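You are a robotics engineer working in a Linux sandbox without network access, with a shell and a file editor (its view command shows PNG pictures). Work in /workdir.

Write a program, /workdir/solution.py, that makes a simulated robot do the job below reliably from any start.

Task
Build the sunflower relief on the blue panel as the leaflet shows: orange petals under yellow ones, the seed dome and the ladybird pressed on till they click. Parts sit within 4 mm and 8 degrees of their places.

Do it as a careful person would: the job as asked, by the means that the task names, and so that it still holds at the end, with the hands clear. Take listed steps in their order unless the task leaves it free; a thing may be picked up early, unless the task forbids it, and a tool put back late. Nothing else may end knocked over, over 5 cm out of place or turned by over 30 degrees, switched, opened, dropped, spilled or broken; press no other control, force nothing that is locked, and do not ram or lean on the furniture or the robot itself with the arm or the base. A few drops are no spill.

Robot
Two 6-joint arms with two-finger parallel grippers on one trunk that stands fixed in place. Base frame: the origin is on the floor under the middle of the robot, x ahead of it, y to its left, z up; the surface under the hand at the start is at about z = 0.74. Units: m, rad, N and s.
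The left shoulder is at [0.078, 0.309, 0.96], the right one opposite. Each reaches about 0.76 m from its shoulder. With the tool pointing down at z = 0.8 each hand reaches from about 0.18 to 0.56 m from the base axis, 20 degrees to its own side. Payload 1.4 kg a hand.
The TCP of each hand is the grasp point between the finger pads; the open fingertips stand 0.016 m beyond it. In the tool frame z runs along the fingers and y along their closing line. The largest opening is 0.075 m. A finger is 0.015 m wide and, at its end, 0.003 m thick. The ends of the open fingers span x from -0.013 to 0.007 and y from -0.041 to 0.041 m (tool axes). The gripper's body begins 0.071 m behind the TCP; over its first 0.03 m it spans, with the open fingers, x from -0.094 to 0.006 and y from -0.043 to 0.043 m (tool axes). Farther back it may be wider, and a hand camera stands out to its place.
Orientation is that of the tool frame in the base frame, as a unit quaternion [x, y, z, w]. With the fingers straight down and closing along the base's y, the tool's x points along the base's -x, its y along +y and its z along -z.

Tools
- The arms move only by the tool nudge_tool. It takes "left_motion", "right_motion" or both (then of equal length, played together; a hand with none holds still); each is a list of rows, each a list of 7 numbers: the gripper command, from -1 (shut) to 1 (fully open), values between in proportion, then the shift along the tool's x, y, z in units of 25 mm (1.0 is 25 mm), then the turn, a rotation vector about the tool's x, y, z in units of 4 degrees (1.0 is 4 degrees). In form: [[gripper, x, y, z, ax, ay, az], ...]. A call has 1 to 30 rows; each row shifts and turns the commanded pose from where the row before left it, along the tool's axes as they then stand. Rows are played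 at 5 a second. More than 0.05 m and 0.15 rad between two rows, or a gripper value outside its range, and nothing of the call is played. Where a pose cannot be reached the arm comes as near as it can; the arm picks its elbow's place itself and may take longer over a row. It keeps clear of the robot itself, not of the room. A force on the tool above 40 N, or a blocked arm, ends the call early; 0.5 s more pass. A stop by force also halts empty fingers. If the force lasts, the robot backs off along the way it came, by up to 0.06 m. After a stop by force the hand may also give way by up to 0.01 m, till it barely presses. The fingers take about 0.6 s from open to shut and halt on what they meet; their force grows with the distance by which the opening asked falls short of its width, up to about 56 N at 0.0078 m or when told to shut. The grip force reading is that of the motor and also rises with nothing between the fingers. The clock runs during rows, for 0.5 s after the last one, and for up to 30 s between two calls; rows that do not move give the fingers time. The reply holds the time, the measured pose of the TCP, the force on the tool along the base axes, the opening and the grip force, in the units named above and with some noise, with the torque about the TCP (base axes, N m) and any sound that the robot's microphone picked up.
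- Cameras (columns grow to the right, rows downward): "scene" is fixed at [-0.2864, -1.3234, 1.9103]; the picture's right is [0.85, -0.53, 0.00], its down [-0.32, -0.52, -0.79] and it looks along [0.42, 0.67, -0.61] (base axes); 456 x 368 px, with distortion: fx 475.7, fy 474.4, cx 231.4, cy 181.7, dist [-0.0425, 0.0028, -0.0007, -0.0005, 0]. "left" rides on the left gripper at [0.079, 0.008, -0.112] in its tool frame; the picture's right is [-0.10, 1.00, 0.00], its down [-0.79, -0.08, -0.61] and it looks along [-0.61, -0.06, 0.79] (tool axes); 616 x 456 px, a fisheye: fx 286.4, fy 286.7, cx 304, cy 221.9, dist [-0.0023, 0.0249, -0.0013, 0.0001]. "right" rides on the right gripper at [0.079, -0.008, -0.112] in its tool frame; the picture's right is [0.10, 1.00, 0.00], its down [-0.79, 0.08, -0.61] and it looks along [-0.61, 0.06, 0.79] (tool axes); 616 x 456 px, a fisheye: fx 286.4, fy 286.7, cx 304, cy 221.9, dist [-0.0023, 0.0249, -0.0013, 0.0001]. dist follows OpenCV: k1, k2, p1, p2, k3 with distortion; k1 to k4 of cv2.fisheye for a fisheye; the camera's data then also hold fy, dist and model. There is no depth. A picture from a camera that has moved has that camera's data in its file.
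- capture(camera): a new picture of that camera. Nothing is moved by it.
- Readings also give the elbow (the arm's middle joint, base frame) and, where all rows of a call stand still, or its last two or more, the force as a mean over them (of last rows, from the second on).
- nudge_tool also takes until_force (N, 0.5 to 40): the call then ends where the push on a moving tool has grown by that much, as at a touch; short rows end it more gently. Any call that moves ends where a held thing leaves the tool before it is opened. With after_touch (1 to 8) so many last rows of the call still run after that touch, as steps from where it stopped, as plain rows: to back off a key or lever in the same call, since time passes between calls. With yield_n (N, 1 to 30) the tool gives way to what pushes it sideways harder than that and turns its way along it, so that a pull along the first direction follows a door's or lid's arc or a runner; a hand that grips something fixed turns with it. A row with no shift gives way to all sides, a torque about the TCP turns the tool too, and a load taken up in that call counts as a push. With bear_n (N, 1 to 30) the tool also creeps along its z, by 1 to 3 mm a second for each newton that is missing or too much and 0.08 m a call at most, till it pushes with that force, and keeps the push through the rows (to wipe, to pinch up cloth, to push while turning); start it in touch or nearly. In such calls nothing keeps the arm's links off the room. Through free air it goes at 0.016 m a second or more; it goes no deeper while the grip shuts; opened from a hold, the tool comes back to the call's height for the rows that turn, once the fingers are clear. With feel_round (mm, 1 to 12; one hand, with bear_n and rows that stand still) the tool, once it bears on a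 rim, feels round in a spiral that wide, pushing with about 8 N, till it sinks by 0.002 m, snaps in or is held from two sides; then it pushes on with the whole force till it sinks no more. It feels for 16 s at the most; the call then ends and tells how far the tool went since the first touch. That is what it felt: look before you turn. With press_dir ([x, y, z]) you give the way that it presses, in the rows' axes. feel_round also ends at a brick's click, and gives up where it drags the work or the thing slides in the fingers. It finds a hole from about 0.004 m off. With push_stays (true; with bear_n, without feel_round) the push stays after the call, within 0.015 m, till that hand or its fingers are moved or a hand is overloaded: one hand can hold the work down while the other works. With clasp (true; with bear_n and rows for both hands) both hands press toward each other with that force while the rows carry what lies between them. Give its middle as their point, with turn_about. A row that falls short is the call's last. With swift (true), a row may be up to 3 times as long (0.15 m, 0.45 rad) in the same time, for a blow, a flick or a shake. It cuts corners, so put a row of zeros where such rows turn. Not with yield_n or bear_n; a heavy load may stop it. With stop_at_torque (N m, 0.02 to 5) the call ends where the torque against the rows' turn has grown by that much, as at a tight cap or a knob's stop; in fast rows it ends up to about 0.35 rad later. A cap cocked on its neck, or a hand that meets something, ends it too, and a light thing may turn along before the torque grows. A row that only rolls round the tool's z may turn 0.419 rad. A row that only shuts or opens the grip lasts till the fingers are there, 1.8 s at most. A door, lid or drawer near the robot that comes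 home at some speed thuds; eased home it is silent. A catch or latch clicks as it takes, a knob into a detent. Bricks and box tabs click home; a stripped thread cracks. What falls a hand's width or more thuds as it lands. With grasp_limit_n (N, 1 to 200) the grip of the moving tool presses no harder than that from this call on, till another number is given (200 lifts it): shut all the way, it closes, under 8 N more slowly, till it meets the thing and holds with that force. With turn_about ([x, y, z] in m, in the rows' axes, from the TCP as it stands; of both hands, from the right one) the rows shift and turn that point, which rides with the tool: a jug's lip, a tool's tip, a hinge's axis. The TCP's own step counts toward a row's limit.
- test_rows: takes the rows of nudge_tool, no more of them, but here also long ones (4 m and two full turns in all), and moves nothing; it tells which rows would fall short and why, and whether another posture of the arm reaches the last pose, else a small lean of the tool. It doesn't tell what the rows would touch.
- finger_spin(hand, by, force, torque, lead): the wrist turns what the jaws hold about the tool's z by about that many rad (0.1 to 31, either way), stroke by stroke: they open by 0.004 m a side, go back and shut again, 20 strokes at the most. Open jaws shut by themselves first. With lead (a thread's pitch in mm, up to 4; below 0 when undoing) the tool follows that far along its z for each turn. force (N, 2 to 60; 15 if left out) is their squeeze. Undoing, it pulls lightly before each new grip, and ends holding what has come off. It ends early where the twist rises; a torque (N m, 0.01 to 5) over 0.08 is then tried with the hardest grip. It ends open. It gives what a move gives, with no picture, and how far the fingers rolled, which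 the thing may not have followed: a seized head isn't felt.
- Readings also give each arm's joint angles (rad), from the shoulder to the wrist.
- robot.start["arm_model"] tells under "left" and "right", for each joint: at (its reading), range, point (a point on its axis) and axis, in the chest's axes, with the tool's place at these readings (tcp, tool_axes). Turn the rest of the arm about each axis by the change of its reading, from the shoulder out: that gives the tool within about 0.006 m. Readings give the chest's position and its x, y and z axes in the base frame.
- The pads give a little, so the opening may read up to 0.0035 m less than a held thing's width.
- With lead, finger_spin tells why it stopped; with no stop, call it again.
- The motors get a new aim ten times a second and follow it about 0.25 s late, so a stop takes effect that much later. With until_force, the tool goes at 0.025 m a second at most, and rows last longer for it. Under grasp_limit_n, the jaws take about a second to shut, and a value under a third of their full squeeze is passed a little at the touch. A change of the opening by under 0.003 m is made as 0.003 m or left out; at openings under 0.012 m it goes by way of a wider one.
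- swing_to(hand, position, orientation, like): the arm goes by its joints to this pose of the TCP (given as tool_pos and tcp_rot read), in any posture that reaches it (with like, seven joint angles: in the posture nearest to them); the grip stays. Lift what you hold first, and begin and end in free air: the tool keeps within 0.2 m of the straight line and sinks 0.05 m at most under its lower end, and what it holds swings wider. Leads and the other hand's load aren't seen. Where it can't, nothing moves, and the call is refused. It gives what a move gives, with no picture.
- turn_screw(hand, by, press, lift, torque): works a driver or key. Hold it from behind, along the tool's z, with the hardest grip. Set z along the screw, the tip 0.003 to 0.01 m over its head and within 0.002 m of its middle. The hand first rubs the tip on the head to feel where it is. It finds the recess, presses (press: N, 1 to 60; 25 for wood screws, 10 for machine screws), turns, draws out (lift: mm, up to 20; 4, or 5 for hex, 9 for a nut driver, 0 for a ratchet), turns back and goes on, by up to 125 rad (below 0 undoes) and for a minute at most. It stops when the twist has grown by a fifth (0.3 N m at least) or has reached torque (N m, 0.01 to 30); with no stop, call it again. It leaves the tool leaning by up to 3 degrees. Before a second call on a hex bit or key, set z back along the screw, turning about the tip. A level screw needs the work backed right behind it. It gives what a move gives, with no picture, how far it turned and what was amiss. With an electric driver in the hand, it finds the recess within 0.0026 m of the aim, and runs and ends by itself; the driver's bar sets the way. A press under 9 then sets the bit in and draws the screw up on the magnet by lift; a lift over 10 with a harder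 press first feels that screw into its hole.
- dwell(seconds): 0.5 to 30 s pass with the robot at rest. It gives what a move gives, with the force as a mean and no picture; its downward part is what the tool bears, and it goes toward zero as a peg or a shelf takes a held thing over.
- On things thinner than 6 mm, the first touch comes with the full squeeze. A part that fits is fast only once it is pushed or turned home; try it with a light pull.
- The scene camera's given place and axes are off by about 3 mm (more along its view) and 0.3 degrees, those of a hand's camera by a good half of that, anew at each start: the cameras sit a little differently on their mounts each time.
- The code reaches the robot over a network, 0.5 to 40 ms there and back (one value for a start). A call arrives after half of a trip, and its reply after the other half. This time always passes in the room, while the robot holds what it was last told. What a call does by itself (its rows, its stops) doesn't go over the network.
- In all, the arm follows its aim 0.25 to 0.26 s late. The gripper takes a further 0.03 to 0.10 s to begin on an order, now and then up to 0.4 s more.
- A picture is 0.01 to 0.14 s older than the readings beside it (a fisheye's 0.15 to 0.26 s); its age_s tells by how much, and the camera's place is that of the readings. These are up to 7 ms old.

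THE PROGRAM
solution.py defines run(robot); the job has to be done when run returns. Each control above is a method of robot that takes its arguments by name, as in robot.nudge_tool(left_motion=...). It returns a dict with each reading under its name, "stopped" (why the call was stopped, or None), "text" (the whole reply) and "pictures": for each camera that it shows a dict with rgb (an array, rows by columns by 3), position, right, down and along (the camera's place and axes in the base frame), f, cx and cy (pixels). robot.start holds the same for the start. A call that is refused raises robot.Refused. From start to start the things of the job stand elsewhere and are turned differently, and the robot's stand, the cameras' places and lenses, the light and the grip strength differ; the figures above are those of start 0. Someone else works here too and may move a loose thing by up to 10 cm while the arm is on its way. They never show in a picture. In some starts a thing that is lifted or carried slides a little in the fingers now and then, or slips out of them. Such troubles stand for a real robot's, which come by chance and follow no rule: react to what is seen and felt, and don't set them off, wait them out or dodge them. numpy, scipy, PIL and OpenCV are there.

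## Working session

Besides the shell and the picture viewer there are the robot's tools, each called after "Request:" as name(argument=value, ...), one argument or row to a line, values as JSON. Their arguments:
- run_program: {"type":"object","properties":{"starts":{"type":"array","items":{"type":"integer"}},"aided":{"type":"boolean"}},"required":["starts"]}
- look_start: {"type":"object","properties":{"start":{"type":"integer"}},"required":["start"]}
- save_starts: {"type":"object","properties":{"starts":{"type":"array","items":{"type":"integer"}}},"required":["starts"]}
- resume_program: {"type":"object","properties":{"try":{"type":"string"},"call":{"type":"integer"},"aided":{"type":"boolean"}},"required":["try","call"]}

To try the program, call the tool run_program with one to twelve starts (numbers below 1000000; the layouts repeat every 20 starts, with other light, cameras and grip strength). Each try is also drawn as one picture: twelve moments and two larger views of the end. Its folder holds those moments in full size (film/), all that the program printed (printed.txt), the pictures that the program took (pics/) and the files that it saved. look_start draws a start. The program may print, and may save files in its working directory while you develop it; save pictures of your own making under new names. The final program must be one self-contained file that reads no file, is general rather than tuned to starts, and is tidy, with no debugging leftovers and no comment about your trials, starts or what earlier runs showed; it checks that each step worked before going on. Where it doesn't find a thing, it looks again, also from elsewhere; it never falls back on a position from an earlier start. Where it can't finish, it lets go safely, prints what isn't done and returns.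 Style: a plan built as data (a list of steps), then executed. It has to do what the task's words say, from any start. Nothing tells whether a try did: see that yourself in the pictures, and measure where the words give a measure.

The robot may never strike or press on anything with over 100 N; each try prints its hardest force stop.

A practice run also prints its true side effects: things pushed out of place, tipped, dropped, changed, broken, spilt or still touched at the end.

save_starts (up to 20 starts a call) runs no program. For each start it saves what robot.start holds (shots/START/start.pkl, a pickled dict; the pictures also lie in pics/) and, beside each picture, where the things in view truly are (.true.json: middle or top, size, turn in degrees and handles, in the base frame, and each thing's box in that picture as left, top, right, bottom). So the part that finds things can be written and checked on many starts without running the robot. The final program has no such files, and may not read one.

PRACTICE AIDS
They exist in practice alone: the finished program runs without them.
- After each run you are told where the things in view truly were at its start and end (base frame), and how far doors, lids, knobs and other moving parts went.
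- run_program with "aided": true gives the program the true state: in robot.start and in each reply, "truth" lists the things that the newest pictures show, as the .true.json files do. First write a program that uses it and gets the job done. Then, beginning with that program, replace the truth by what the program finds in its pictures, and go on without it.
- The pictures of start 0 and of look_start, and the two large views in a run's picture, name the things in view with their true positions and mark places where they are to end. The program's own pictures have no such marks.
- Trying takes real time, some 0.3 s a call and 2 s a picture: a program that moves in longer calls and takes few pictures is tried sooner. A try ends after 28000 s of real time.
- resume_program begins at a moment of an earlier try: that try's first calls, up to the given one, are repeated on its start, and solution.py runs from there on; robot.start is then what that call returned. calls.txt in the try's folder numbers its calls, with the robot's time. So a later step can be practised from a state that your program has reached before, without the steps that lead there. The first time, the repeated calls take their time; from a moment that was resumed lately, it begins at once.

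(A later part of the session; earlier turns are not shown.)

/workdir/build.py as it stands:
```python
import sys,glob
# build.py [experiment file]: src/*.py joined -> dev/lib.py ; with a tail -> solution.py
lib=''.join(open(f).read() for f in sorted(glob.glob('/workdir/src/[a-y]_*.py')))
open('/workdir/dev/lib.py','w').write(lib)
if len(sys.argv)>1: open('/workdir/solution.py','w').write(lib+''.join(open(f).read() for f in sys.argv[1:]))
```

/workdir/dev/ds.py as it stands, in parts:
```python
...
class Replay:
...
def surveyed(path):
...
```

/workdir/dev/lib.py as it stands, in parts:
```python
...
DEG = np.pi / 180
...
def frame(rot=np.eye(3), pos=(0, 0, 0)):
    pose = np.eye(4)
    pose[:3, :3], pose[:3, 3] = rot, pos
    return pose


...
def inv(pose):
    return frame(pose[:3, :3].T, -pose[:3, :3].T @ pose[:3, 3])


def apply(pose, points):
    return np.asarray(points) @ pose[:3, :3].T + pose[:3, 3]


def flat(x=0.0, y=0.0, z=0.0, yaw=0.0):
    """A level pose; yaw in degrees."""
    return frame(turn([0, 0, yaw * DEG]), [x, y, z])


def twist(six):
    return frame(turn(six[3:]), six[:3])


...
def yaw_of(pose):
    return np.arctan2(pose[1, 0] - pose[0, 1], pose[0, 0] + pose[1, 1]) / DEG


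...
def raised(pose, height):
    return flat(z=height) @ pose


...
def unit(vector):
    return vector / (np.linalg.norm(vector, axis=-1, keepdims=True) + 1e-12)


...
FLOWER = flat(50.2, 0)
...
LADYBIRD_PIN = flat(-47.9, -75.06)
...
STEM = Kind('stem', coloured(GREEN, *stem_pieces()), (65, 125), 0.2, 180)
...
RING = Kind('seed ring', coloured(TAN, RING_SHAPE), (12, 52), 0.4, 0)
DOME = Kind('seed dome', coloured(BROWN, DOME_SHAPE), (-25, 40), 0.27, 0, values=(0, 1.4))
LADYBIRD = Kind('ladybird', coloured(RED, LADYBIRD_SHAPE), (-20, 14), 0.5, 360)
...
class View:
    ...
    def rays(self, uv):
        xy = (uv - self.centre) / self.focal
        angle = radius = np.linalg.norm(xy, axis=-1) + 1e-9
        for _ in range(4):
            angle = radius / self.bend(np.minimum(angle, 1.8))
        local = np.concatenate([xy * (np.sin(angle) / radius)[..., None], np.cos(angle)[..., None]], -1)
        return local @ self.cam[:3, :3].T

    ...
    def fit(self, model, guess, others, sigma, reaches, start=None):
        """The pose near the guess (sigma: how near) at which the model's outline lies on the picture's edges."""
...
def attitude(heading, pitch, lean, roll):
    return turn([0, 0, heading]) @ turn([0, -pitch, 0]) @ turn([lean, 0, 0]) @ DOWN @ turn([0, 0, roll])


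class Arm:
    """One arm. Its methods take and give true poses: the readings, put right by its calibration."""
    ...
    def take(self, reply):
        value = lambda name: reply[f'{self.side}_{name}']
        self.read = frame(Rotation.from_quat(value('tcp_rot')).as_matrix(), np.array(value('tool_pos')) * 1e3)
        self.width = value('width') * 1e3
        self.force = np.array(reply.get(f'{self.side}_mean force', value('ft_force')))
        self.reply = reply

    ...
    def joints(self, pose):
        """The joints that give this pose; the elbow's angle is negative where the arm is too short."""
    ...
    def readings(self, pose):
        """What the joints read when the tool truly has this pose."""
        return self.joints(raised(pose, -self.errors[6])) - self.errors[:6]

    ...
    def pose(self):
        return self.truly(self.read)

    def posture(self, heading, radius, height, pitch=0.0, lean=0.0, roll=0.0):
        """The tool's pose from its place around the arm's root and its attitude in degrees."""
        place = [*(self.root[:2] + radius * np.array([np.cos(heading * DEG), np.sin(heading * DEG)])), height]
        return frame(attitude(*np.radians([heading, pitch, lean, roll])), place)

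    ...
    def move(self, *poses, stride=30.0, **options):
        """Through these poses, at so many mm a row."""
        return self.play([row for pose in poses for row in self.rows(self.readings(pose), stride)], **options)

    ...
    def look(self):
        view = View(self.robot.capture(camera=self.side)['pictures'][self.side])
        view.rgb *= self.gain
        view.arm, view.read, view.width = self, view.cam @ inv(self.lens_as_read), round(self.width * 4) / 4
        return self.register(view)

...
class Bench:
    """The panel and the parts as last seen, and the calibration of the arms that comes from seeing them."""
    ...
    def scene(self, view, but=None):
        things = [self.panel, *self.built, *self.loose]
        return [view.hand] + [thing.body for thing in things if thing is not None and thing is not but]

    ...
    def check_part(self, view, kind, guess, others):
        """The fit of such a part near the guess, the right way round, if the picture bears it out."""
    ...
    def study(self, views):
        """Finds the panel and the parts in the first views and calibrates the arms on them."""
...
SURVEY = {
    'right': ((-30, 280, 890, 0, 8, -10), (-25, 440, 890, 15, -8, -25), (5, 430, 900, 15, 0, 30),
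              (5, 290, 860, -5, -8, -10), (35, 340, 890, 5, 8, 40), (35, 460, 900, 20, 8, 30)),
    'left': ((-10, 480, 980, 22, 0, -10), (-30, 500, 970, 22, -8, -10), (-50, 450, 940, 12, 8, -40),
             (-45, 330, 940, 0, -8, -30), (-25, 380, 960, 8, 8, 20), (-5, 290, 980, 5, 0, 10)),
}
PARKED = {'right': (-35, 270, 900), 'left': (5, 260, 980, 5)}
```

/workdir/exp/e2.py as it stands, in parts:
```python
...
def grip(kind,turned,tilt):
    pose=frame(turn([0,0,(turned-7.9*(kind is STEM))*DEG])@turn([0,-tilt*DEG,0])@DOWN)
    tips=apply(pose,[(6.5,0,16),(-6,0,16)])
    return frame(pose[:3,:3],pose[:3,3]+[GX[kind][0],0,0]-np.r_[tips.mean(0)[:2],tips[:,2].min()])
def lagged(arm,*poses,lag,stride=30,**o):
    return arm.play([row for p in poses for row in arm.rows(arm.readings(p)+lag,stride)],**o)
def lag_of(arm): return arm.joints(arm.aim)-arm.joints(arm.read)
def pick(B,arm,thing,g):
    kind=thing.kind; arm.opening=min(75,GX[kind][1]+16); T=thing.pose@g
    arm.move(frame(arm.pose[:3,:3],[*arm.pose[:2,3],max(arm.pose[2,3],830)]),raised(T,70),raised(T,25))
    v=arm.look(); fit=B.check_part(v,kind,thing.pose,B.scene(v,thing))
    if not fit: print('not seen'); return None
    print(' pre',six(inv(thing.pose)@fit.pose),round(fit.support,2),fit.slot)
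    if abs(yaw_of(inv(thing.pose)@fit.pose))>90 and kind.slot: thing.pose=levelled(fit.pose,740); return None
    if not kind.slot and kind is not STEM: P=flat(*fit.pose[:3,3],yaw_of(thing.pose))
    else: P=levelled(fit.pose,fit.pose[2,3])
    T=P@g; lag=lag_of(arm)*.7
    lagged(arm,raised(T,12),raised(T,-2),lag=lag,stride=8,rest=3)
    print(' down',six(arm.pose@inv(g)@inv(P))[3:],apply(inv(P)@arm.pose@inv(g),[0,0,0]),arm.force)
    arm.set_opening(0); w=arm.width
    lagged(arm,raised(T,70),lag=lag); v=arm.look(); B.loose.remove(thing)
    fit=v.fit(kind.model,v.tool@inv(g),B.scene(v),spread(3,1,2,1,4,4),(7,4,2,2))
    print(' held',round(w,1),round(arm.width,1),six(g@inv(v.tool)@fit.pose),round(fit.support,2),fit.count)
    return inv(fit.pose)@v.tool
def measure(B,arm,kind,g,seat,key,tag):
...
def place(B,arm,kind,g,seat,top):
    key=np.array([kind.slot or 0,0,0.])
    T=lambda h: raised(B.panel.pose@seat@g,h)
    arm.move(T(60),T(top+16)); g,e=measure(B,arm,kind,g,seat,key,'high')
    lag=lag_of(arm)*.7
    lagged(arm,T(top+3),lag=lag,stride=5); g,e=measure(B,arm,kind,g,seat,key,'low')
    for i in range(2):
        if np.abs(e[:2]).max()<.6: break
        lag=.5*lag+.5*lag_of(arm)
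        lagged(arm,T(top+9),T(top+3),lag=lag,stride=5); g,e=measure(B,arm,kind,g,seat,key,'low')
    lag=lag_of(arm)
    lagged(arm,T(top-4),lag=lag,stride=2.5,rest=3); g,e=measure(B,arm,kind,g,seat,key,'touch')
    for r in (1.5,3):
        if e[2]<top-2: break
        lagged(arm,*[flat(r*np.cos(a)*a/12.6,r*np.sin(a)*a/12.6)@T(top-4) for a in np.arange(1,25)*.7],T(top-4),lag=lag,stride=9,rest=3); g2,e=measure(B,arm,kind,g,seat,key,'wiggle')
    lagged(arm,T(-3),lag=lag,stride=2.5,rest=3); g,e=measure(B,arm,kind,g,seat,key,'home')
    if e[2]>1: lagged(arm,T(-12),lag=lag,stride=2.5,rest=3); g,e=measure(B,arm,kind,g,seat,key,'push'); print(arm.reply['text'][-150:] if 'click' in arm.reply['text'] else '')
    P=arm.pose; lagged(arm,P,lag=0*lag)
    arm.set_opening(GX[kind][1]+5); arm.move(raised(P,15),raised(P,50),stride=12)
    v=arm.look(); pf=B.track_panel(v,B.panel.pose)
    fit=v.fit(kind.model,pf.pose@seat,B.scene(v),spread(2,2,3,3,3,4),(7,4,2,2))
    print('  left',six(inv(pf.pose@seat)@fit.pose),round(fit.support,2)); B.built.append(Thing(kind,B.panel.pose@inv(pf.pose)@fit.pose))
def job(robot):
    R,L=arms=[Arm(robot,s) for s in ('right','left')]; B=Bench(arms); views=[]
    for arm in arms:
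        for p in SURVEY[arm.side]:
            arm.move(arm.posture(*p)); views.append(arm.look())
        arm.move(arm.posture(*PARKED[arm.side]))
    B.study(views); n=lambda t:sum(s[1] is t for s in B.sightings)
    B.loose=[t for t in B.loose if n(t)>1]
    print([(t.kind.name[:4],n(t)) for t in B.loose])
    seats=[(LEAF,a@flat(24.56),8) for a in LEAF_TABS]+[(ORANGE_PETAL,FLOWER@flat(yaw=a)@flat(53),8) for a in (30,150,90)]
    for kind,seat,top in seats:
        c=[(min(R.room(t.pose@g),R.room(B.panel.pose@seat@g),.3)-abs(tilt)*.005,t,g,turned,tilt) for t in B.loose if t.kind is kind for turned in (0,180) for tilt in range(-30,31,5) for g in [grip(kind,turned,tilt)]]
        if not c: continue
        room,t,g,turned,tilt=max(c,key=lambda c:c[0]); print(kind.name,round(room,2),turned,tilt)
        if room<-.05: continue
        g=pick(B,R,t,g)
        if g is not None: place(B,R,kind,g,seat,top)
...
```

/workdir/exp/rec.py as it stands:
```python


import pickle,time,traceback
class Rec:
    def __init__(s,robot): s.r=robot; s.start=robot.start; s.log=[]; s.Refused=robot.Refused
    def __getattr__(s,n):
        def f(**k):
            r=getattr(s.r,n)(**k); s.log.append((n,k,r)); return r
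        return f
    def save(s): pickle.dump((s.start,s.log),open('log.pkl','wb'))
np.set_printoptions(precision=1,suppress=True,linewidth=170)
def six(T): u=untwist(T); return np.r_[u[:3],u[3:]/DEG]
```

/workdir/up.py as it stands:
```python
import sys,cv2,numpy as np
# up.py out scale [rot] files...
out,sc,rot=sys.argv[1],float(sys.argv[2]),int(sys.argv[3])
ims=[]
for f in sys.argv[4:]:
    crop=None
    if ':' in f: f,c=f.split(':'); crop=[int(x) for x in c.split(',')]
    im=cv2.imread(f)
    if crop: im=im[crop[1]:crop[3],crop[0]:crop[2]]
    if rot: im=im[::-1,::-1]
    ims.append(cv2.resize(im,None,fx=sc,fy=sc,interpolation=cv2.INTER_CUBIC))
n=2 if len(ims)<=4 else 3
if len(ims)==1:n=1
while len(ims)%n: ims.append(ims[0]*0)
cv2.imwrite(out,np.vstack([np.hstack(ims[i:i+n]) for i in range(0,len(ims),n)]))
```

```bash
cd /workdir; head -20 runs/009_start16/printed.txt; head -8 runs/009_start19/printed.txt; grep -n -i -B2 -A2 "stop" runs/009_start16/calls.txt | cut -c1-250 | head -20
```

```text
[('stem', 7), ('oran', 9), ('oran', 7), ('oran', 8), ('yell', 9), ('seed', 2), ('seed', 4), ('lady', 3), ('yell', 10), ('oran', 5), ('oran', 11), ('yell', 7), ('yell', 3), ('yell', 8), ('yell', 3), ('oran', 4)]
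orange petal 0.3 0 0
 pre [ 5.7  1.   6.3  0.1  0.3 -0.3] 0.97 1.8143649
 down [0.2 0.2 0.1] [-1.5  0.6  1.6] [6.  3.6 2.7]
 held 29.5 29.5 [ 2.9 -0.2 -1.4 -0.7  0.7 -0.2] 0.88 96
  high   [138.5  81.7  17.8] [ -0.6  -1.6 -32.1] hand [ 0.1  0.   0.  -0.1 -0.1  0. ] 0.90 0.98 [ 8.4  3.5 -2.6] 34
  low    [ 3.9  7.  23.7] [ 0.1  2.2 -1.4] hand [ 0.7  0.2 -0.8 -0.3  0.8 -0.2] 0.95 0.89 [ 3.7  2.  -1.4] 37
  low    [ 3.3 -0.6 21.6] [-0.7 -1.4 -0.6] hand [ 0.3 -0.1 -0.3 -0.4 -0.6 -0.2] 0.96 0.88 [0.6 0.7 0.5] 39
  low    [ 0.3 -0.9 16.7] [-1.  -0.8 -0. ] hand [-0.4 -0.1  0.1 -0.6 -0.3  0.2] 0.92 0.91 [-1.  -0.3  1.1] 41
  touch  [0.3 0.  4.9] [-0.7  0.   0.2] hand [ 0.1 -0.   0.1 -0.4  0.2  0.2] 0.91 0.94 [-0.3 -0.1  0.8] 43
  home   [0.9 0.2 0.2] [-0.4 -0.2  0.1] hand [ 0.2  0.1 -0.2  0.1 -0.1 -0.1] 0.93 0.94 [-0.1  0.5  3.6] 45
  left [ 0.1 -0.4 -0.3 -0.3  0.9 -0.5] 0.95
orange petal 0.3 180 0
 pre [-2.7  1.3  5.6  0.  -0.6 -0.1] 0.95 1.8178401
 down [ 0.1 -0.5 -0.2] [ 0.8 -0.1  4.1] [-0.5 -0.3  0.8]
 held 29.8 29.8 [-1.8  0.  -4.   0.1 -1.7  0.3] 0.89 96
  high   [-2.7 -5.2 44.5] [-0.7  0.7 -0.4] hand [-0.7 -0.   0.1  0.2 -0.3 -0.3] 0.94 0.97 [0.1 0.4 1. ] 57
  low    [ 2.   1.2 18.5] [-0.4  0.3 -0.5] hand [ 0.1  0.   0.5  0.  -0.   0. ] 0.82 0.95 [-0.1  0.1  1.1] 59
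  low    [ 1.2  1.1 12.1] [ 0.  -0.6  0.1] hand [ 0.1  0.   0.3 -0.1 -0.4  0.1] 0.81 0.95 [-0.8  0.3  0.6] 61
  low    [-1.3  0.9 11.8] [ 0.2 -0.1 -0.2] hand [ 0.1  0.1  0.3  0.1 -0.1 -0.1] 0.79 0.96 [0.2 0.4 0.1] 63
[('stem', 4), ('leaf', 2), ('oran', 10), ('oran', 7), ('yell', 8), ('seed', 5), ('seed', 5), ('lady', 6), ('yell', 7), ('oran', 5), ('oran', 8), ('yell', 8), ('yell', 5), ('yell', 6), ('oran', 4), ('oran', 7), ('yell', 5)]
leaf 0.1 180 -15
 pre [-0.5  0.7  4.7 -0.1  0.  -0.1] 1.0 1.6925566
 down [ 0.1 -0.2  0.1] [-0.8 -0.   1.8] [-0.5  0.8  3.3]
 held 40.6 40.6 [-0.3  0.1 -1.8 -0.  -1.4 -0.4] 1.0 119
  high   [-1.6  2.5 30.9] [-0.1 -0.3  0.1] hand [-0.2  0.  -0.   0.1 -0.5 -0. ] 0.92 0.95 [-0.9  0.7  1.3] 35
  low    [-0.3  0.7 10.9] [-0.2 -0.1 -0. ] hand [ 0.  -0.  -0.1 -0.1  0.2 -0. ] 0.95 0.95 [-0.1 -0.2  1.2] 37
  low    [ 0.7  0.  10.3] [0.2 0.3 0.3] hand [-0.  -0.  -0.2 -0.   0.3  0.2] 0.95 0.95 [-0.2 -0.7  2. ] 39
```

View /workdir/runs/009_start16/film.png

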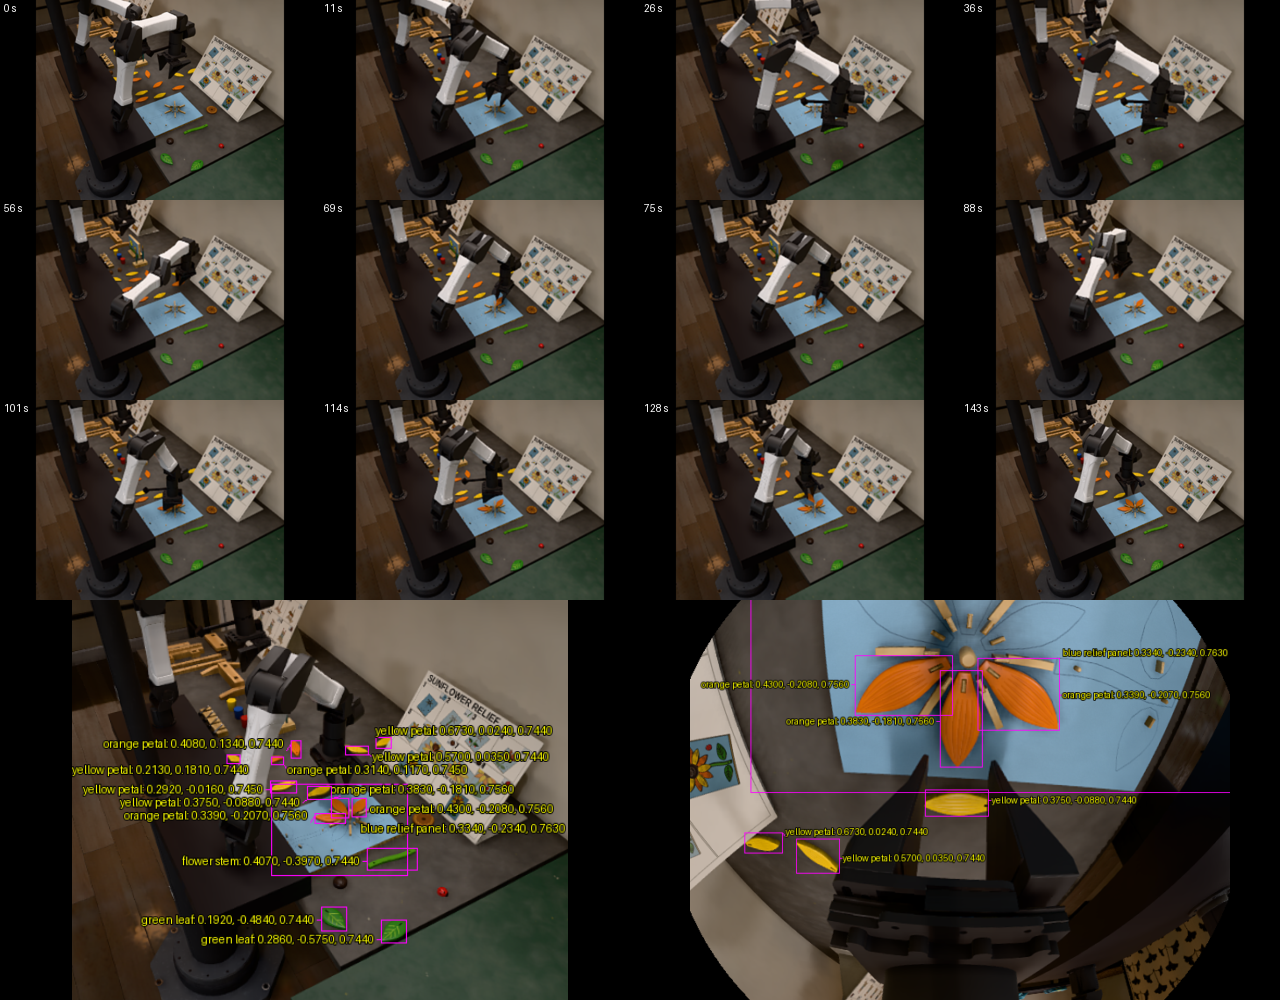

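```bash
cd /workdir/dev; cat > t14.py <<'E'
from ds import *
r=Replay('../runs/009_start16/log.pkl'); R=Arm(r,'right')
for i,(n,k,a) in enumerate(r.log):
    if n=='nudge_tool' and 'right_motion' in k and (25<i<60 or i<13):
        R.take(a); print(i,len(k['right_motion']),round(a['time'],1),R.read[:3,3],R.joints(R.read),R.force,a['right_torque'],a['stopped'])
        if a['stopped']: print(a['text'][:600])
E
python t14.py; ls ../runs/009_start16/film
```

```text
0 14 3.4 [ 303.1 -439.   892.7] [-0.56  0.25  1.66  0.99  0.13 -0.22] [-0.05  0.61  0.78] [-0.01, 0.03, -0.01] None
2 10 5.9 [ 457.2 -484.9  890.8] [-0.34  0.6   1.16  0.89 -0.16 -0.34] [-3.88  1.   -0.4 ] [0.0, -0.01, -0.02] None
4 12 8.8 [ 489.7 -263.9  896.9] [0.04 0.56 1.19 0.9  0.01 0.47] [ 1.74 -0.07 -0.23] [0.01, 0.02, 0.02] None
6 10 11.4 [ 349.2 -273.2  858.8] [ 0.18  0.43  1.59  0.99 -0.12 -0.08] [ 2.86 -0.12 -0.33] [0.05, 0.05, -0.03] None
8 10 13.9 [ 336.  -107.1  888.1] [0.47 0.38 1.51 0.95 0.14 0.56] [-0.99 -1.08 -0.89] [-0.03, -0.02, 0.03] None
10 7 15.9 [437.3 -38.2 902.5] [0.51 0.6  1.14 0.83 0.17 0.43] [-2.92 -1.6  -0.54] [-0.01, -0.02, -0.03] None
12 20 20.4 [ 284.1 -454.8  899.7] [-0.61  0.21  1.67  1.02  0.   -0.  ] [ 2.68 -1.03  0.28] [0.04, -0.03, 0.02] None
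26 28 50.4 [503.7 -67.6 775.2] [0.44 1.26 0.4  1.18 0.   0.56] [ 6.48  2.72 -0.39] [0.0, 0.03, 0.01] None
28 8 52.6 [508.8 -67.5 758.3] [0.43 1.31 0.37 1.16 0.   0.56] [6.02 3.59 2.68] [0.01, 0.02, 0.0] None
29 3 53.9 [508.5 -67.  758.4] [0.43 1.31 0.38 1.15 0.   0.56] [-3.36 -1.43  0.64] [0.02, 0.05, 0.01] None
30 8 56.0 [519.6 -60.8 804. ] [0.43 1.31 0.19 1.29 0.   0.56] [-12.54  -5.2   -2.65] [0.26, -0.49, 0.02] None
32 23 57.1 [515.1 -70.8 778.3] [0.42 1.33 0.24 1.25 0.   0.5 ] [ 8.4  3.5 -2.6] [0.01, 0.0, 0.03] stopped in row 3 (right hand): the force on the tool passed its limit at 40 N (the readings are from after the stop); the commanded pose is now the measured one
time: 57.1
left_tool_pos: [0.3191, 0.3218, 0.9793]
left_tcp_rot: [-0.04, 0.998, 0.004, 0.041]
left_ft_force: [-0.3, -0.1, -0.5]
left_torque: [-0.01, -0.02, 0.02]
left_width: 0.075
left_grasp_force: 0.1
left_joint angles: [-0.082, 0.045, 0.0, 1.772, 1.243, 1.576, -0.002]
left_elbow: [0.092, 0.303, 1.224]
right_tool_pos: [0.5151, -0.0708, 0.7783]
right_tcp_rot: [0.04, 0.998, 0.019, 0.034]
right_ft_force: [8.4, 3.5, -2.6]
right_torque: [0.01, 0.0, 0.03]
right_width: 0.0295
right_grasp_force: 51.0
right_joint angles: [0.424, 1.333, 0.0, 0.483, 1.248, 1.567, 0.506]
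right_elbow: [0.312, -0.186, 1.02
34 30 63.7 [ 456.5 -169.6  791.8] [ 0.32  0.84  1.14  0.86  0.02 -0.05] [ 7.3  1.6 -1.2] [0.0, 0.05, 0.01] None
35 9 66.1 [ 428.4 -196.1  790.8] [ 0.29  0.73  1.36  0.77  0.02 -0.19] [ 3.72  2.02 -1.4 ] [0.0, 0.01, -0.01] None
37 6 67.9 [ 430.7 -203.2  791.1] [ 0.27  0.68  1.43  0.69  0.03 -0.22] [0.56 0.7  0.47] [-0.03, 0.0, -0.02] None
39 5 69.5 [ 428.3 -204.2  785.6] [ 0.27  0.7   1.43  0.7   0.03 -0.23] [-0.98 -0.34  1.14] [-0.01, 0.02, -0.03] None
41 10 72.1 [ 427.8 -203.4  772.7] [ 0.27  0.74  1.42  0.68  0.04 -0.23] [-0.3  -0.06  0.84] [-0.04, -0.01, 0.01] None
43 7 74.1 [ 428.6 -203.5  768.5] [ 0.26  0.75  1.42  0.66  0.04 -0.23] [-0.09  0.54  3.58] [-0.14, 0.0, -0.04] None
45 3 75.3 [ 429.1 -202.9  780.5] [ 0.27  0.71  1.43  0.68  0.04 -0.23] [ 2.66  0.79 -1.67] [-0.03, -0.01, 0.0] None
46 3 76.6 [ 429.2 -203.   780.6] [ 0.27  0.71  1.42  0.68  0.04 -0.23] [ 1.42  0.41 -0.79] [0.01, 0.01, -0.03] None
47 8 78.7 [ 429.1 -203.   830.8] [ 0.27  0.62  1.36  0.84  0.04 -0.23] [-1.03 -0.32 -0.7 ] [-0.03, -0.04, 0.02] None
49 17 82.8 [408.9  25.5 799.2] [ 0.71  1.04  0.73  1.04 -0.    0.44] [-0.42 -0.52  1.1 ] [0.0, 0.04, 0.05] None
51 10 85.3 [405.8  20.9 761. ] [ 0.71  1.08  0.81  0.93 -0.01  0.45] [-0.5  -0.29  0.82] [-0.02, 0.04, 0.02] None
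52 3 86.6 [406.1  20.4 760.3] [ 0.71  1.08  0.81  0.93 -0.01  0.45] [-2.22 -1.96  1.29] [0.0, -0.01, 0.04] None
53 5 88.2 [408.   21.2 825.4] [ 0.71  1.03  0.65  1.16 -0.01  0.44] [ 1.61  1.32 -1.21] [-0.03, 0.0, 0.01] None
55 21 92.9 [ 340.2 -198.2  815.1] [ 0.25  0.31  1.91  0.57 -0.02  0.82] [0.11 0.42 0.96] [0.01, 0.01, -0.01] None
57 9 95.3 [ 333.1 -201.2  788.9] [ 0.25  0.37  1.97  0.47 -0.01  0.81] [-0.13  0.14  1.09] [-0.04, 0.0, 0.02] None
59 5 96.9 [ 333.9 -201.7  782.4] [ 0.24  0.39  1.96  0.46 -0.02  0.8 ] [-0.78  0.3   0.56] [0.0, 0.02, -0.02] None
00_0s.png
01_11s.png
02_26s.png
03_36s.png
04_56s.png
05_69s.png
06_75s.png
07_88s.png
08_101s.png
09_114s.png
10_128s.png
11_143s.png
```

```bash
cd /workdir/dev; cat > t14.py <<'E'
from ds import *
r=Replay('../runs/009_start16/log.pkl'); R=Arm(r,'right'); aim=R.aim
for i,(n,k,a) in enumerate(r.log):
    if n=='nudge_tool' and 'right_motion' in k:
        R.take(a)
        for row in k['right_motion']: aim=aim@twist(np.r_[np.array(row[1:4])*25,np.array(row[4:])*4*DEG])
        if a['stopped']: aim=R.read; print(a['text'][600:]); print(a.keys())
        if i in(28,30): print(a['text'][:200])
        if i<66: print(i,R.read[:3,3],aim[:3,3]-R.read[:3,3],(R.joints(aim)-R.joints(R.read))*1e3)
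E
python t14.py
```

```text
0 [ 303.1 -439.   892.7] [-0.61 -1.   -2.7 ] [-7.56  9.04  1.26 -3.68  7.56 -7.37]
2 [ 457.2 -484.9  890.8] [ 1.58 -1.05 -0.8 ] [  1.85  12.22 -15.49   7.45  -7.21  -2.55]
4 [ 489.7 -263.9  896.9] [-1.34  1.38  3.1 ] [  0.33 -14.32  11.15  -3.86   6.14   6.71]
6 [ 349.2 -273.2  858.8] [-0.3  -1.52  1.2 ] [-0.2  -7.98  6.01 -2.82 -7.82 -2.38]
8 [ 336.  -107.1  888.1] [2.51 2.12 1.9 ] [-0.63 -1.63 -5.67 -5.46  6.11 -0.62]
10 [437.3 -38.2 902.5] [-0.49  2.05 -2.5 ] [ 2.75  6.23  0.72 -5.71  4.9  -0.5 ]
12 [ 284.1 -454.8  899.7] [-2.93 -0.07  0.3 ] [-3.9  -8.27  9.05 -0.07 -4.42  1.43]
26 [503.7 -67.6 775.2] [ 1.13 -0.78  0.35] [ -0.97  -8.4   14.51 -12.68  -3.28  -4.07]
time: 52.6
left_tool_pos: [0.3193, 0.3218, 0.9793]
left_tcp_rot: [-0.04, 0.998, 0.003, 0.042]
left_ft_force: [1.1, -0.2, -0.2]
left_mean force: [0.38, -0.18, 0.03]
left_torque: [0.0, -0.02, 0.0]
left_
28 [508.8 -67.5 758.3] [ 2.2  -1.22 -3.29] [ -1.42   4.48   2.89 -13.12  -7.46  -1.93]
29 [508.5 -67.  758.4] [ 2.5  -1.72 -3.39] [-2.93  9.28 -6.14 -7.12 -6.48 -1.41]
time: 56.0
left_tool_pos: [0.3193, 0.3218, 0.9793]
left_tcp_rot: [-0.041, 0.998, 0.003, 0.042]
left_ft_force: [1.1, 0.2, -0.2]
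left_mean force: [0.56, -0.37, 0.31]
left_torque: [0.0, 0.04, 0.0]
left_w
30 [519.6 -60.8 804. ] [-9.86 -8.5  22.13] [  -4.59   43.64 -175.27  176.08   -7.64    0.7 ]
2]
right joints allow a turn about the tool's z of: [1.571, -0.175]
chest position: [0.0001, -0.0001, 0.96]
chest axes: [[1.0, 0.0, -0.0001], [0.0, 1.0, 0.0], [0.0001, 0.0, 1.0]]
stops so far: 1, the hardest at 40 N
stopped in row 3 (right hand): the force on the tool passed its limit at 40 N (the readings are from after the stop); the commanded pose is now the measured one
dict_keys(['stopped', 'text', 'time', 'left_tool_pos', 'left_tcp_rot', 'left_ft_force', 'left_torque', 'left_width', 'left_grasp_force', 'left_joint angles', 'left_elbow', 'right_tool_pos', 'right_tcp_rot', 'right_ft_force', 'right_torque', 'right_width', 'right_grasp_force', 'right_joint angles', 'right_elbow', "right joints allow a turn about the tool's z of", 'chest position', 'chest axes', 'stops so far', 'stopped in row 3 (right hand)', 'truth', 'pictures'])
32 [515.1 -70.8 778.3] [0. 0. 0.] [0. 0. 0. 0. 0. 0.]
34 [ 456.5 -169.6  791.8] [  0.18  -3.38 -15.54] [ -5.81  31.03  10.81 -34.36  -1.75 -12.68]
35 [ 428.4 -196.1  790.8] [  1.22  -1.74 -15.02] [ -3.58  37.62   1.63 -32.51  -1.33  -9.75]
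37 [ 430.7 -203.2  791.1] [ -2.43  -1.72 -18.25] [ -1.19  44.11   8.27 -33.29  -0.81  -9.87]
39 [ 428.3 -204.2  785.6] [ -1.75  -0.99 -18.98] [ -1.35  49.     2.6  -32.76   2.72 -10.13]
41 [ 427.8 -203.4  772.7] [ -2.17  -1.3  -19.85] [ -3.08  55.23  -4.6  -27.15   5.43  -9.91]
43 [ 428.6 -203.5  768.5] [ -3.48  -1.53 -22.75] [ -4.73  57.68   4.7  -39.97   9.63  -9.23]
45 [ 429.1 -202.9  780.5] [ -0.5  -0.6 -12. ] [ -1.61  33.17  -2.51 -18.51   2.46  -5.66]
46 [ 429.2 -203.   780.6] [ -0.6  -0.5 -12.1] [ -1.32  33.14  -2.   -19.01   2.43  -5.36]
47 [ 429.1 -203.   830.8] [  0.96  -0.11 -12.52] [ -1.38  33.9   -1.39 -20.38   2.44  -5.42]
49 [408.9  25.5 799.2] [ -4.82  -3.77 -23.09] [  1.34  26.48  44.67 -49.61  -1.49  -2.2 ]
51 [405.8  20.9 761. ] [ -3.78  -3.68 -22.18] [ -1.21  43.03  10.29 -30.01   3.13  -7.24]
52 [406.1  20.4 760.3] [ -4.08  -3.18 -21.48] [  0.08  42.54   8.31 -27.54   3.11  -7.94]
53 [408.   21.2 825.4] [ -2.    -0.57 -15.2 ] [  1.35  19.06  25.73 -33.1    2.53  -4.75]
55 [ 340.2 -198.2  815.1] [ -2.67  -2.78 -17.55] [ -5.77  51.85  15.61 -45.68  -0.56  -8.24]
57 [ 333.1 -201.2  788.9] [ -2.05  -3.24 -18.52] [ -4.9   64.22   4.27 -45.07  -4.82 -14.5 ]
59 [ 333.9 -201.7  782.4] [ -1.76  -2.85 -16.65] [ -3.68  55.66   6.23 -44.53  -5.88  -9.7 ]
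61 [ 336.  -202.5  781.6] [ -2.93  -2.08 -16.53] [ -0.18  52.22  10.99 -46.65  -6.09  -7.74]
63 [ 335.5 -201.1  776.4] [ -3.7   -2.75 -18.74] [  0.14  58.81  13.49 -54.08  -9.38  -7.42]
65 [ 334.8 -199.9  772.6] [ -2.9   -2.88 -15.6 ] [ -6.28  55.23   2.64 -35.35   0.65 -11.42]
```

```bash
cd /workdir; python -c "
import cv2
im=cv2.imread('runs/009_start16/film/11_143s.png'); print(im.shape)
import glob
print(len(glob.glob('runs/009_start16/pics/*png')))
"; python up.py v/a.png 1.0 1 runs/009_start16/pics/00[3-9]_right.png runs/009_start16/pics/01[0-5]_right.png; ls runs/009_start16/pics | head -20
```

```text
(400, 640, 3)
43
000_left.json
000_left.png
000_right.json
000_right.png
000_scene.json
000_scene.png
002_right.json
002_right.png
005_right.json
005_right.png
007_right.json
007_right.png
010_right.json
010_right.png
012_right.json
012_right.png
014_right.json
014_right.png
018_left.json
018_left.png
```

View /workdir/v/a.png

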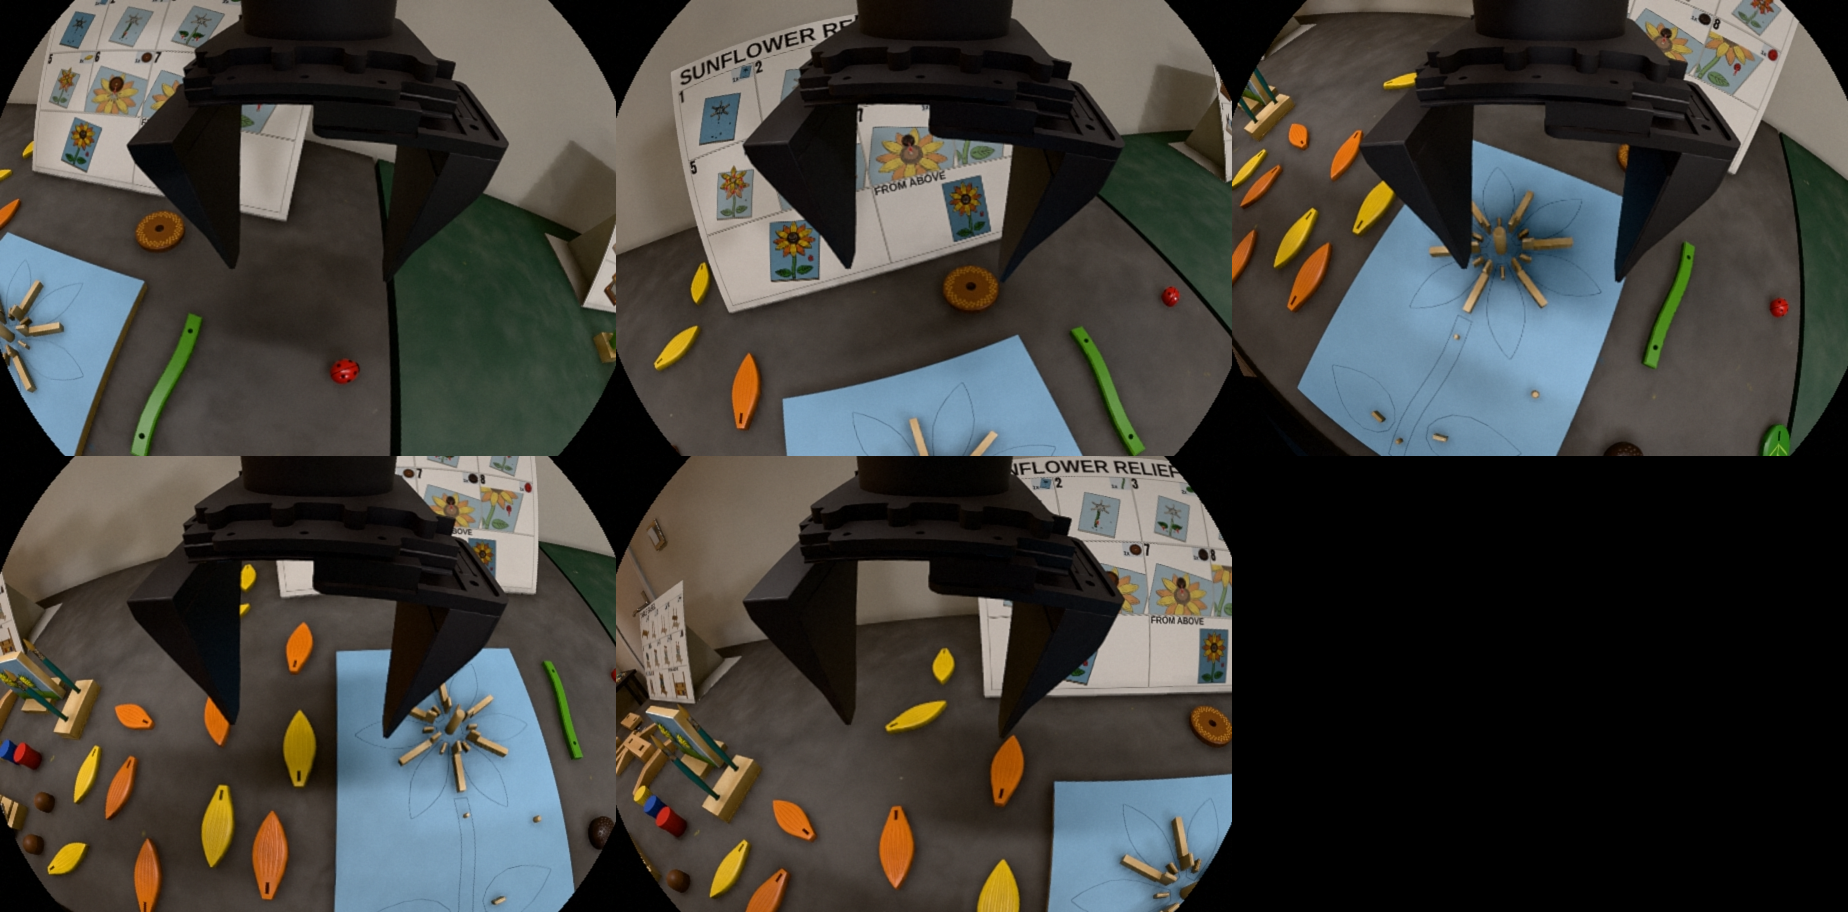

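```bash
cd /workdir/dev; cat > t14.py <<'E'
from ds import *
robot,arms,B,views=surveyed('../runs/009_start16/log.pkl')
t=time.time(); B.study(views); print(time.time()-t)
for a in arms: print(a.errors[:6]/DEG,a.errors[6],(a.lens@inv(a.lens_as_read))[:3,3])
print(B.panel.pose[:3,3],yaw_of(B.panel.pose))
for t in B.loose: print(t.kind.name,t.pose[:2,3],round(yaw_of(t.pose)),sum(s[1] is t for s in B.sightings))
def tri(obs):
    A=0;b=0
    for v,(u,w) in obs:
        d=views[v].rays(np.array([615.-u,455-w])); P=np.eye(3)-np.outer(d,d); A=A+P; b=b+P@views[v].cam[:3,3]
    return np.linalg.solve(A,b)
print('above',tri([(2,(968-616,208)),(5,(1214-616,657-456)),(4,(482,555-456))]))
print('foot L',tri([(2,(730-616,310)),(5,(985-616,696-456)),(4,(280,597-456))]))
print('foot R',tri([(1,(288,220)),(3,(1675-1232,173)),(4,(535,593-456))]))
print('step8',tri([(3,(1716-1232,62)),(4,(499,506-456))]))
print('top L',tri([(2,(672-616,70)),(5,(985-616,470-456))]))
E
python t14.py
```

```text
7.106672525405884
[-1.89 -1.32 -0.6   5.83  0.16 -2.29] -10.736797826356115 [-5.1  -1.22  6.17]
[-1.65  0.7  -1.39  1.55 -0.21  5.73] 2.7852059676981593 [-2.16  1.72  2.32]
[ 316.97 -241.71  752.  ] -1.498269608894642
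stem [ 384.43 -409.09] 174 7
leaf [ 255.53 -582.05] -168 1
leaf [ 164.84 -487.15] -79 1
orange petal [493.7  -91.26] -7 9
orange petal [258.36 -73.69] -1 7
orange petal [402.39  -1.71] -164 8
yellow petal [362.25 -97.08] 1 9
seed dome [ 232.57 -406.96] 0 2
seed ring [ 540.08 -341.23] -1 4
ladybird [ 423.05 -556.72] -62 3
yellow petal [562.93  20.64] -55 10
orange petal [216.99  51.83] 6 5
orange petal [403.29 126.53] 71 11
yellow petal [280.6  -21.24] 178 7
yellow petal [207.02 180.15] -52 3
yellow petal [317.04 180.52] 171 8
yellow petal [666.09   7.97] -172 3
orange petal [307.3  113.03] 166 4
above [ 618.51 -370.37  786.16]
foot L [603.59 -57.46 739.35]
foot R [ 582.74 -450.1   737.46]
step8 [ 637.24 -388.37  862.03]
top L [695.41 -90.63 999.6 ]
```

```bash
cd /workdir; python - <<'E'
s=open('exp/e2.py').read()
s=s[:s.index('def job(')]
s=s.replace("def pick(B,arm,thing,g):","""def over(arm,T,h):
    P=raised(T,h)
    for i in range(60):
        if arm.readings(P)[2]>min(.5,arm.readings(T)[2]): break
        P=flat(*(-3*unit(P[:2,3]-arm.root[:2])))@P
    return P
def news(arm): return {k:v for k,v in arm.reply.items() if not k.startswith(('left','right','chest','truth','pict','text','time','stops')) and v is not None}
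def pick(B,arm,thing,g):""")
s=s.replace("raised(T,70),raised(T,25))","over(arm,T,70),raised(T,25))").replace("lagged(arm,raised(T,70),lag=lag)","lagged(arm,raised(T,15),over(arm,T,70),lag=lag)")
s=s.replace("arm.move(T(60),T(top+16))","arm.move(over(arm,T(0),60),T(top+16))")
s=s.replace("""    if e[2]>1: lagged(arm,T(-12),lag=lag,stride=2.5,rest=3); g,e=measure(B,arm,kind,g,seat,key,'push'); print(arm.reply['text'][-150:] if 'click' in arm.reply['text'] else '')
""","""    print(news(arm))
    if kind in (DOME,LADYBIRD):
        for d in (10,17,24,31,38):
            lagged(arm,T(-d),lag=lag,stride=2.5,rest=3); n=news(arm); g,e=measure(B,arm,kind,g,seat,key,'push')
            if n: print(n); break
""")
s=s.replace("T=P@g; lag","T=P@g; lag")
s+='''
def drag(B,arm,thing,pitch,roll):
    d=thing.pose[:2,3]-arm.root[:2]; h=np.arctan2(d[1],d[0]); rot=attitude(h,pitch*DEG,0,roll*DEG)
    tips=np.array([(x,y,16) for x in (6.5,-6) for y in (-2.3,2.3)])@rot.T; low=tips[tips[:,2]<tips[:,2].min()+1].mean(0)
    at=lambda P: frame(rot,apply(P,[0,0,8.35])-low)
    arm.opening=0; T=at(thing.pose); arm.move(over(arm,T,80),raised(T,25))
    v=arm.look(); fit=B.check_part(v,thing.kind,thing.pose,B.scene(v,thing))
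    if not fit: print('not seen'); arm.move(over(arm,T,80)); return
    T=at(fit.pose); lag=lag_of(arm)*.7; back=flat(*(-70*unit(d)))
    lagged(arm,raised(T,-5),lag=lag,stride=6,rest=3); print('touch',arm.pose[:3,3]-T[:3,3],arm.force,arm.joints(arm.read)); arm.look()
    lagged(arm,back@raised(T,-5),lag=lag,stride=8,rest=3); print('pulled',arm.pose[:3,3]-T[:3,3],arm.force); arm.look()
    arm.move(back@raised(T,30),back@raised(T,80))
def job(robot):
    R,L=arms=[Arm(robot,s) for s in ('right','left')]; B=Bench(arms); views=[]
    for arm in arms:
        for p in SURVEY[arm.side]:
            arm.move(arm.posture(*p)); views.append(arm.look())
        arm.move(arm.posture(*PARKED[arm.side]))
    B.study(views); n=lambda t:sum(s[1] is t for s in B.sightings)
    B.loose=[t for t in B.loose if n(t)>1]
    seats=[(STEM,flat(-83.08,0),7.2),(RING,FLOWER@flat(z=17.2),17.3),(DOME,FLOWER@flat(z=25.4),9.1),(LADYBIRD,LADYBIRD_PIN,6.85)]
    for kind,seat0,top in seats:
        rnd=kind is not STEM
        c=[(min(R.room(t.pose@flat(yaw=a)@g),R.room(B.panel.pose@seat0@flat(yaw=b)@g),.4)-abs(tilt)*.005-.02*abs(R.readings(B.panel.pose@seat0@flat(yaw=b)@g)[5])-.02*abs(R.readings(t.pose@flat(yaw=a)@g)[5]),t,g,a,b,tilt) for t in B.loose if t.kind is kind for a in range(0,360,30 if kind in (RING,DOME) else 180) for b in range(0,360,45 if rnd else 180) for tilt in range(-30,31,10) for g in [grip(kind,0,tilt)]]
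        if not c: continue
        room,t,g,a,b,tilt=max(c,key=lambda c:c[0]); print(kind.name,round(room,2),a,b,tilt)
        if room<-.05: continue
        t.pose=t.pose@flat(yaw=a)
        g=pick(B,R,t,g)
        if g is not None: place(B,R,kind,g,seat0@flat(yaw=b),top)
    rad=lambda t: np.linalg.norm(t.pose[:2,3]-R.root[:2])
    for (r,pitch,roll) in ((560,35,0),(620,50,-90)):
        t=min([t for t in B.loose if t.kind.slot==-30 and t.pose[0,3]>450],key=lambda t:abs(rad(t)-r)); print('drag',t.kind.name,t.pose[:2,3]); drag(B,R,t,pitch,roll); B.loose.remove(t)
    if B.panel.pose[0,3]<330:
        R.move(R.posture(0,400,900,20))
        for z,r,p in ((800,505,20),(850,535,25),(800,525,15)):
            R.move(R.posture(0,r,z,p,0,-90)); R.look()
        R.move(R.posture(0,400,900,20))
def run(robot):
    robot=Rec(robot)
    try: job(robot)
    except Exception: print(traceback.format_exc())
    robot.save()
'''
open('exp/e3.py','w').write(s)
E
python build.py exp/rec.py exp/e3.py; cd dev; python - <<'E'
from ds import *
robot=Replay('../runs/009_start16/log.pkl'); R=Arm(robot,'right')
for z,r,p in ((800,505,20),(850,535,25),(800,525,15)):
    for roll in (90,-90):
        T=R.posture(0,r,z,p,0,roll); print(roll,T[:3,3],(T@R.lens)[:3,3],apply(T,[[-94,43,-71],[-94,-43,-71]]).ravel(),R.joints(T))
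E
```

```text
90 [ 565. -300.  800.] [ 519.17 -220.49  903.51] [ 581.12 -394.    881.43  500.31 -394.    852.01] [-0.1   0.77  1.3   0.47  0.03  1.48]
-90 [ 565. -300.  800.] [ 533.57 -379.51  908.75] [ 500.31 -206.    852.01  581.12 -206.    881.43] [ 0.1   0.77  1.3   0.47 -0.03 -1.48]
90 [ 595. -300.  850.] [ 540.33 -220.49  949.12] [ 603.97 -394.    932.52  526.02 -394.    896.18] [-0.09  0.74  1.18  0.55  0.04  1.49]
-90 [ 595. -300.  850.] [ 554.21 -379.51  955.6 ] [ 526.02 -206.    896.18  603.97 -206.    932.52] [ 0.09  0.74  1.18  0.55 -0.04 -1.49]
90 [ 585. -300.  800.] [ 548.37 -220.49  907.11] [ 608.16 -394.    879.71  525.09 -394.    857.45] [-0.09  0.91  1.02  0.71  0.02  1.48]
-90 [ 585. -300.  800.] [ 563.17 -379.51  911.08] [ 525.09 -206.    857.45  608.16 -206.    879.71] [ 0.09  0.91  1.02  0.71 -0.02 -1.48]
```

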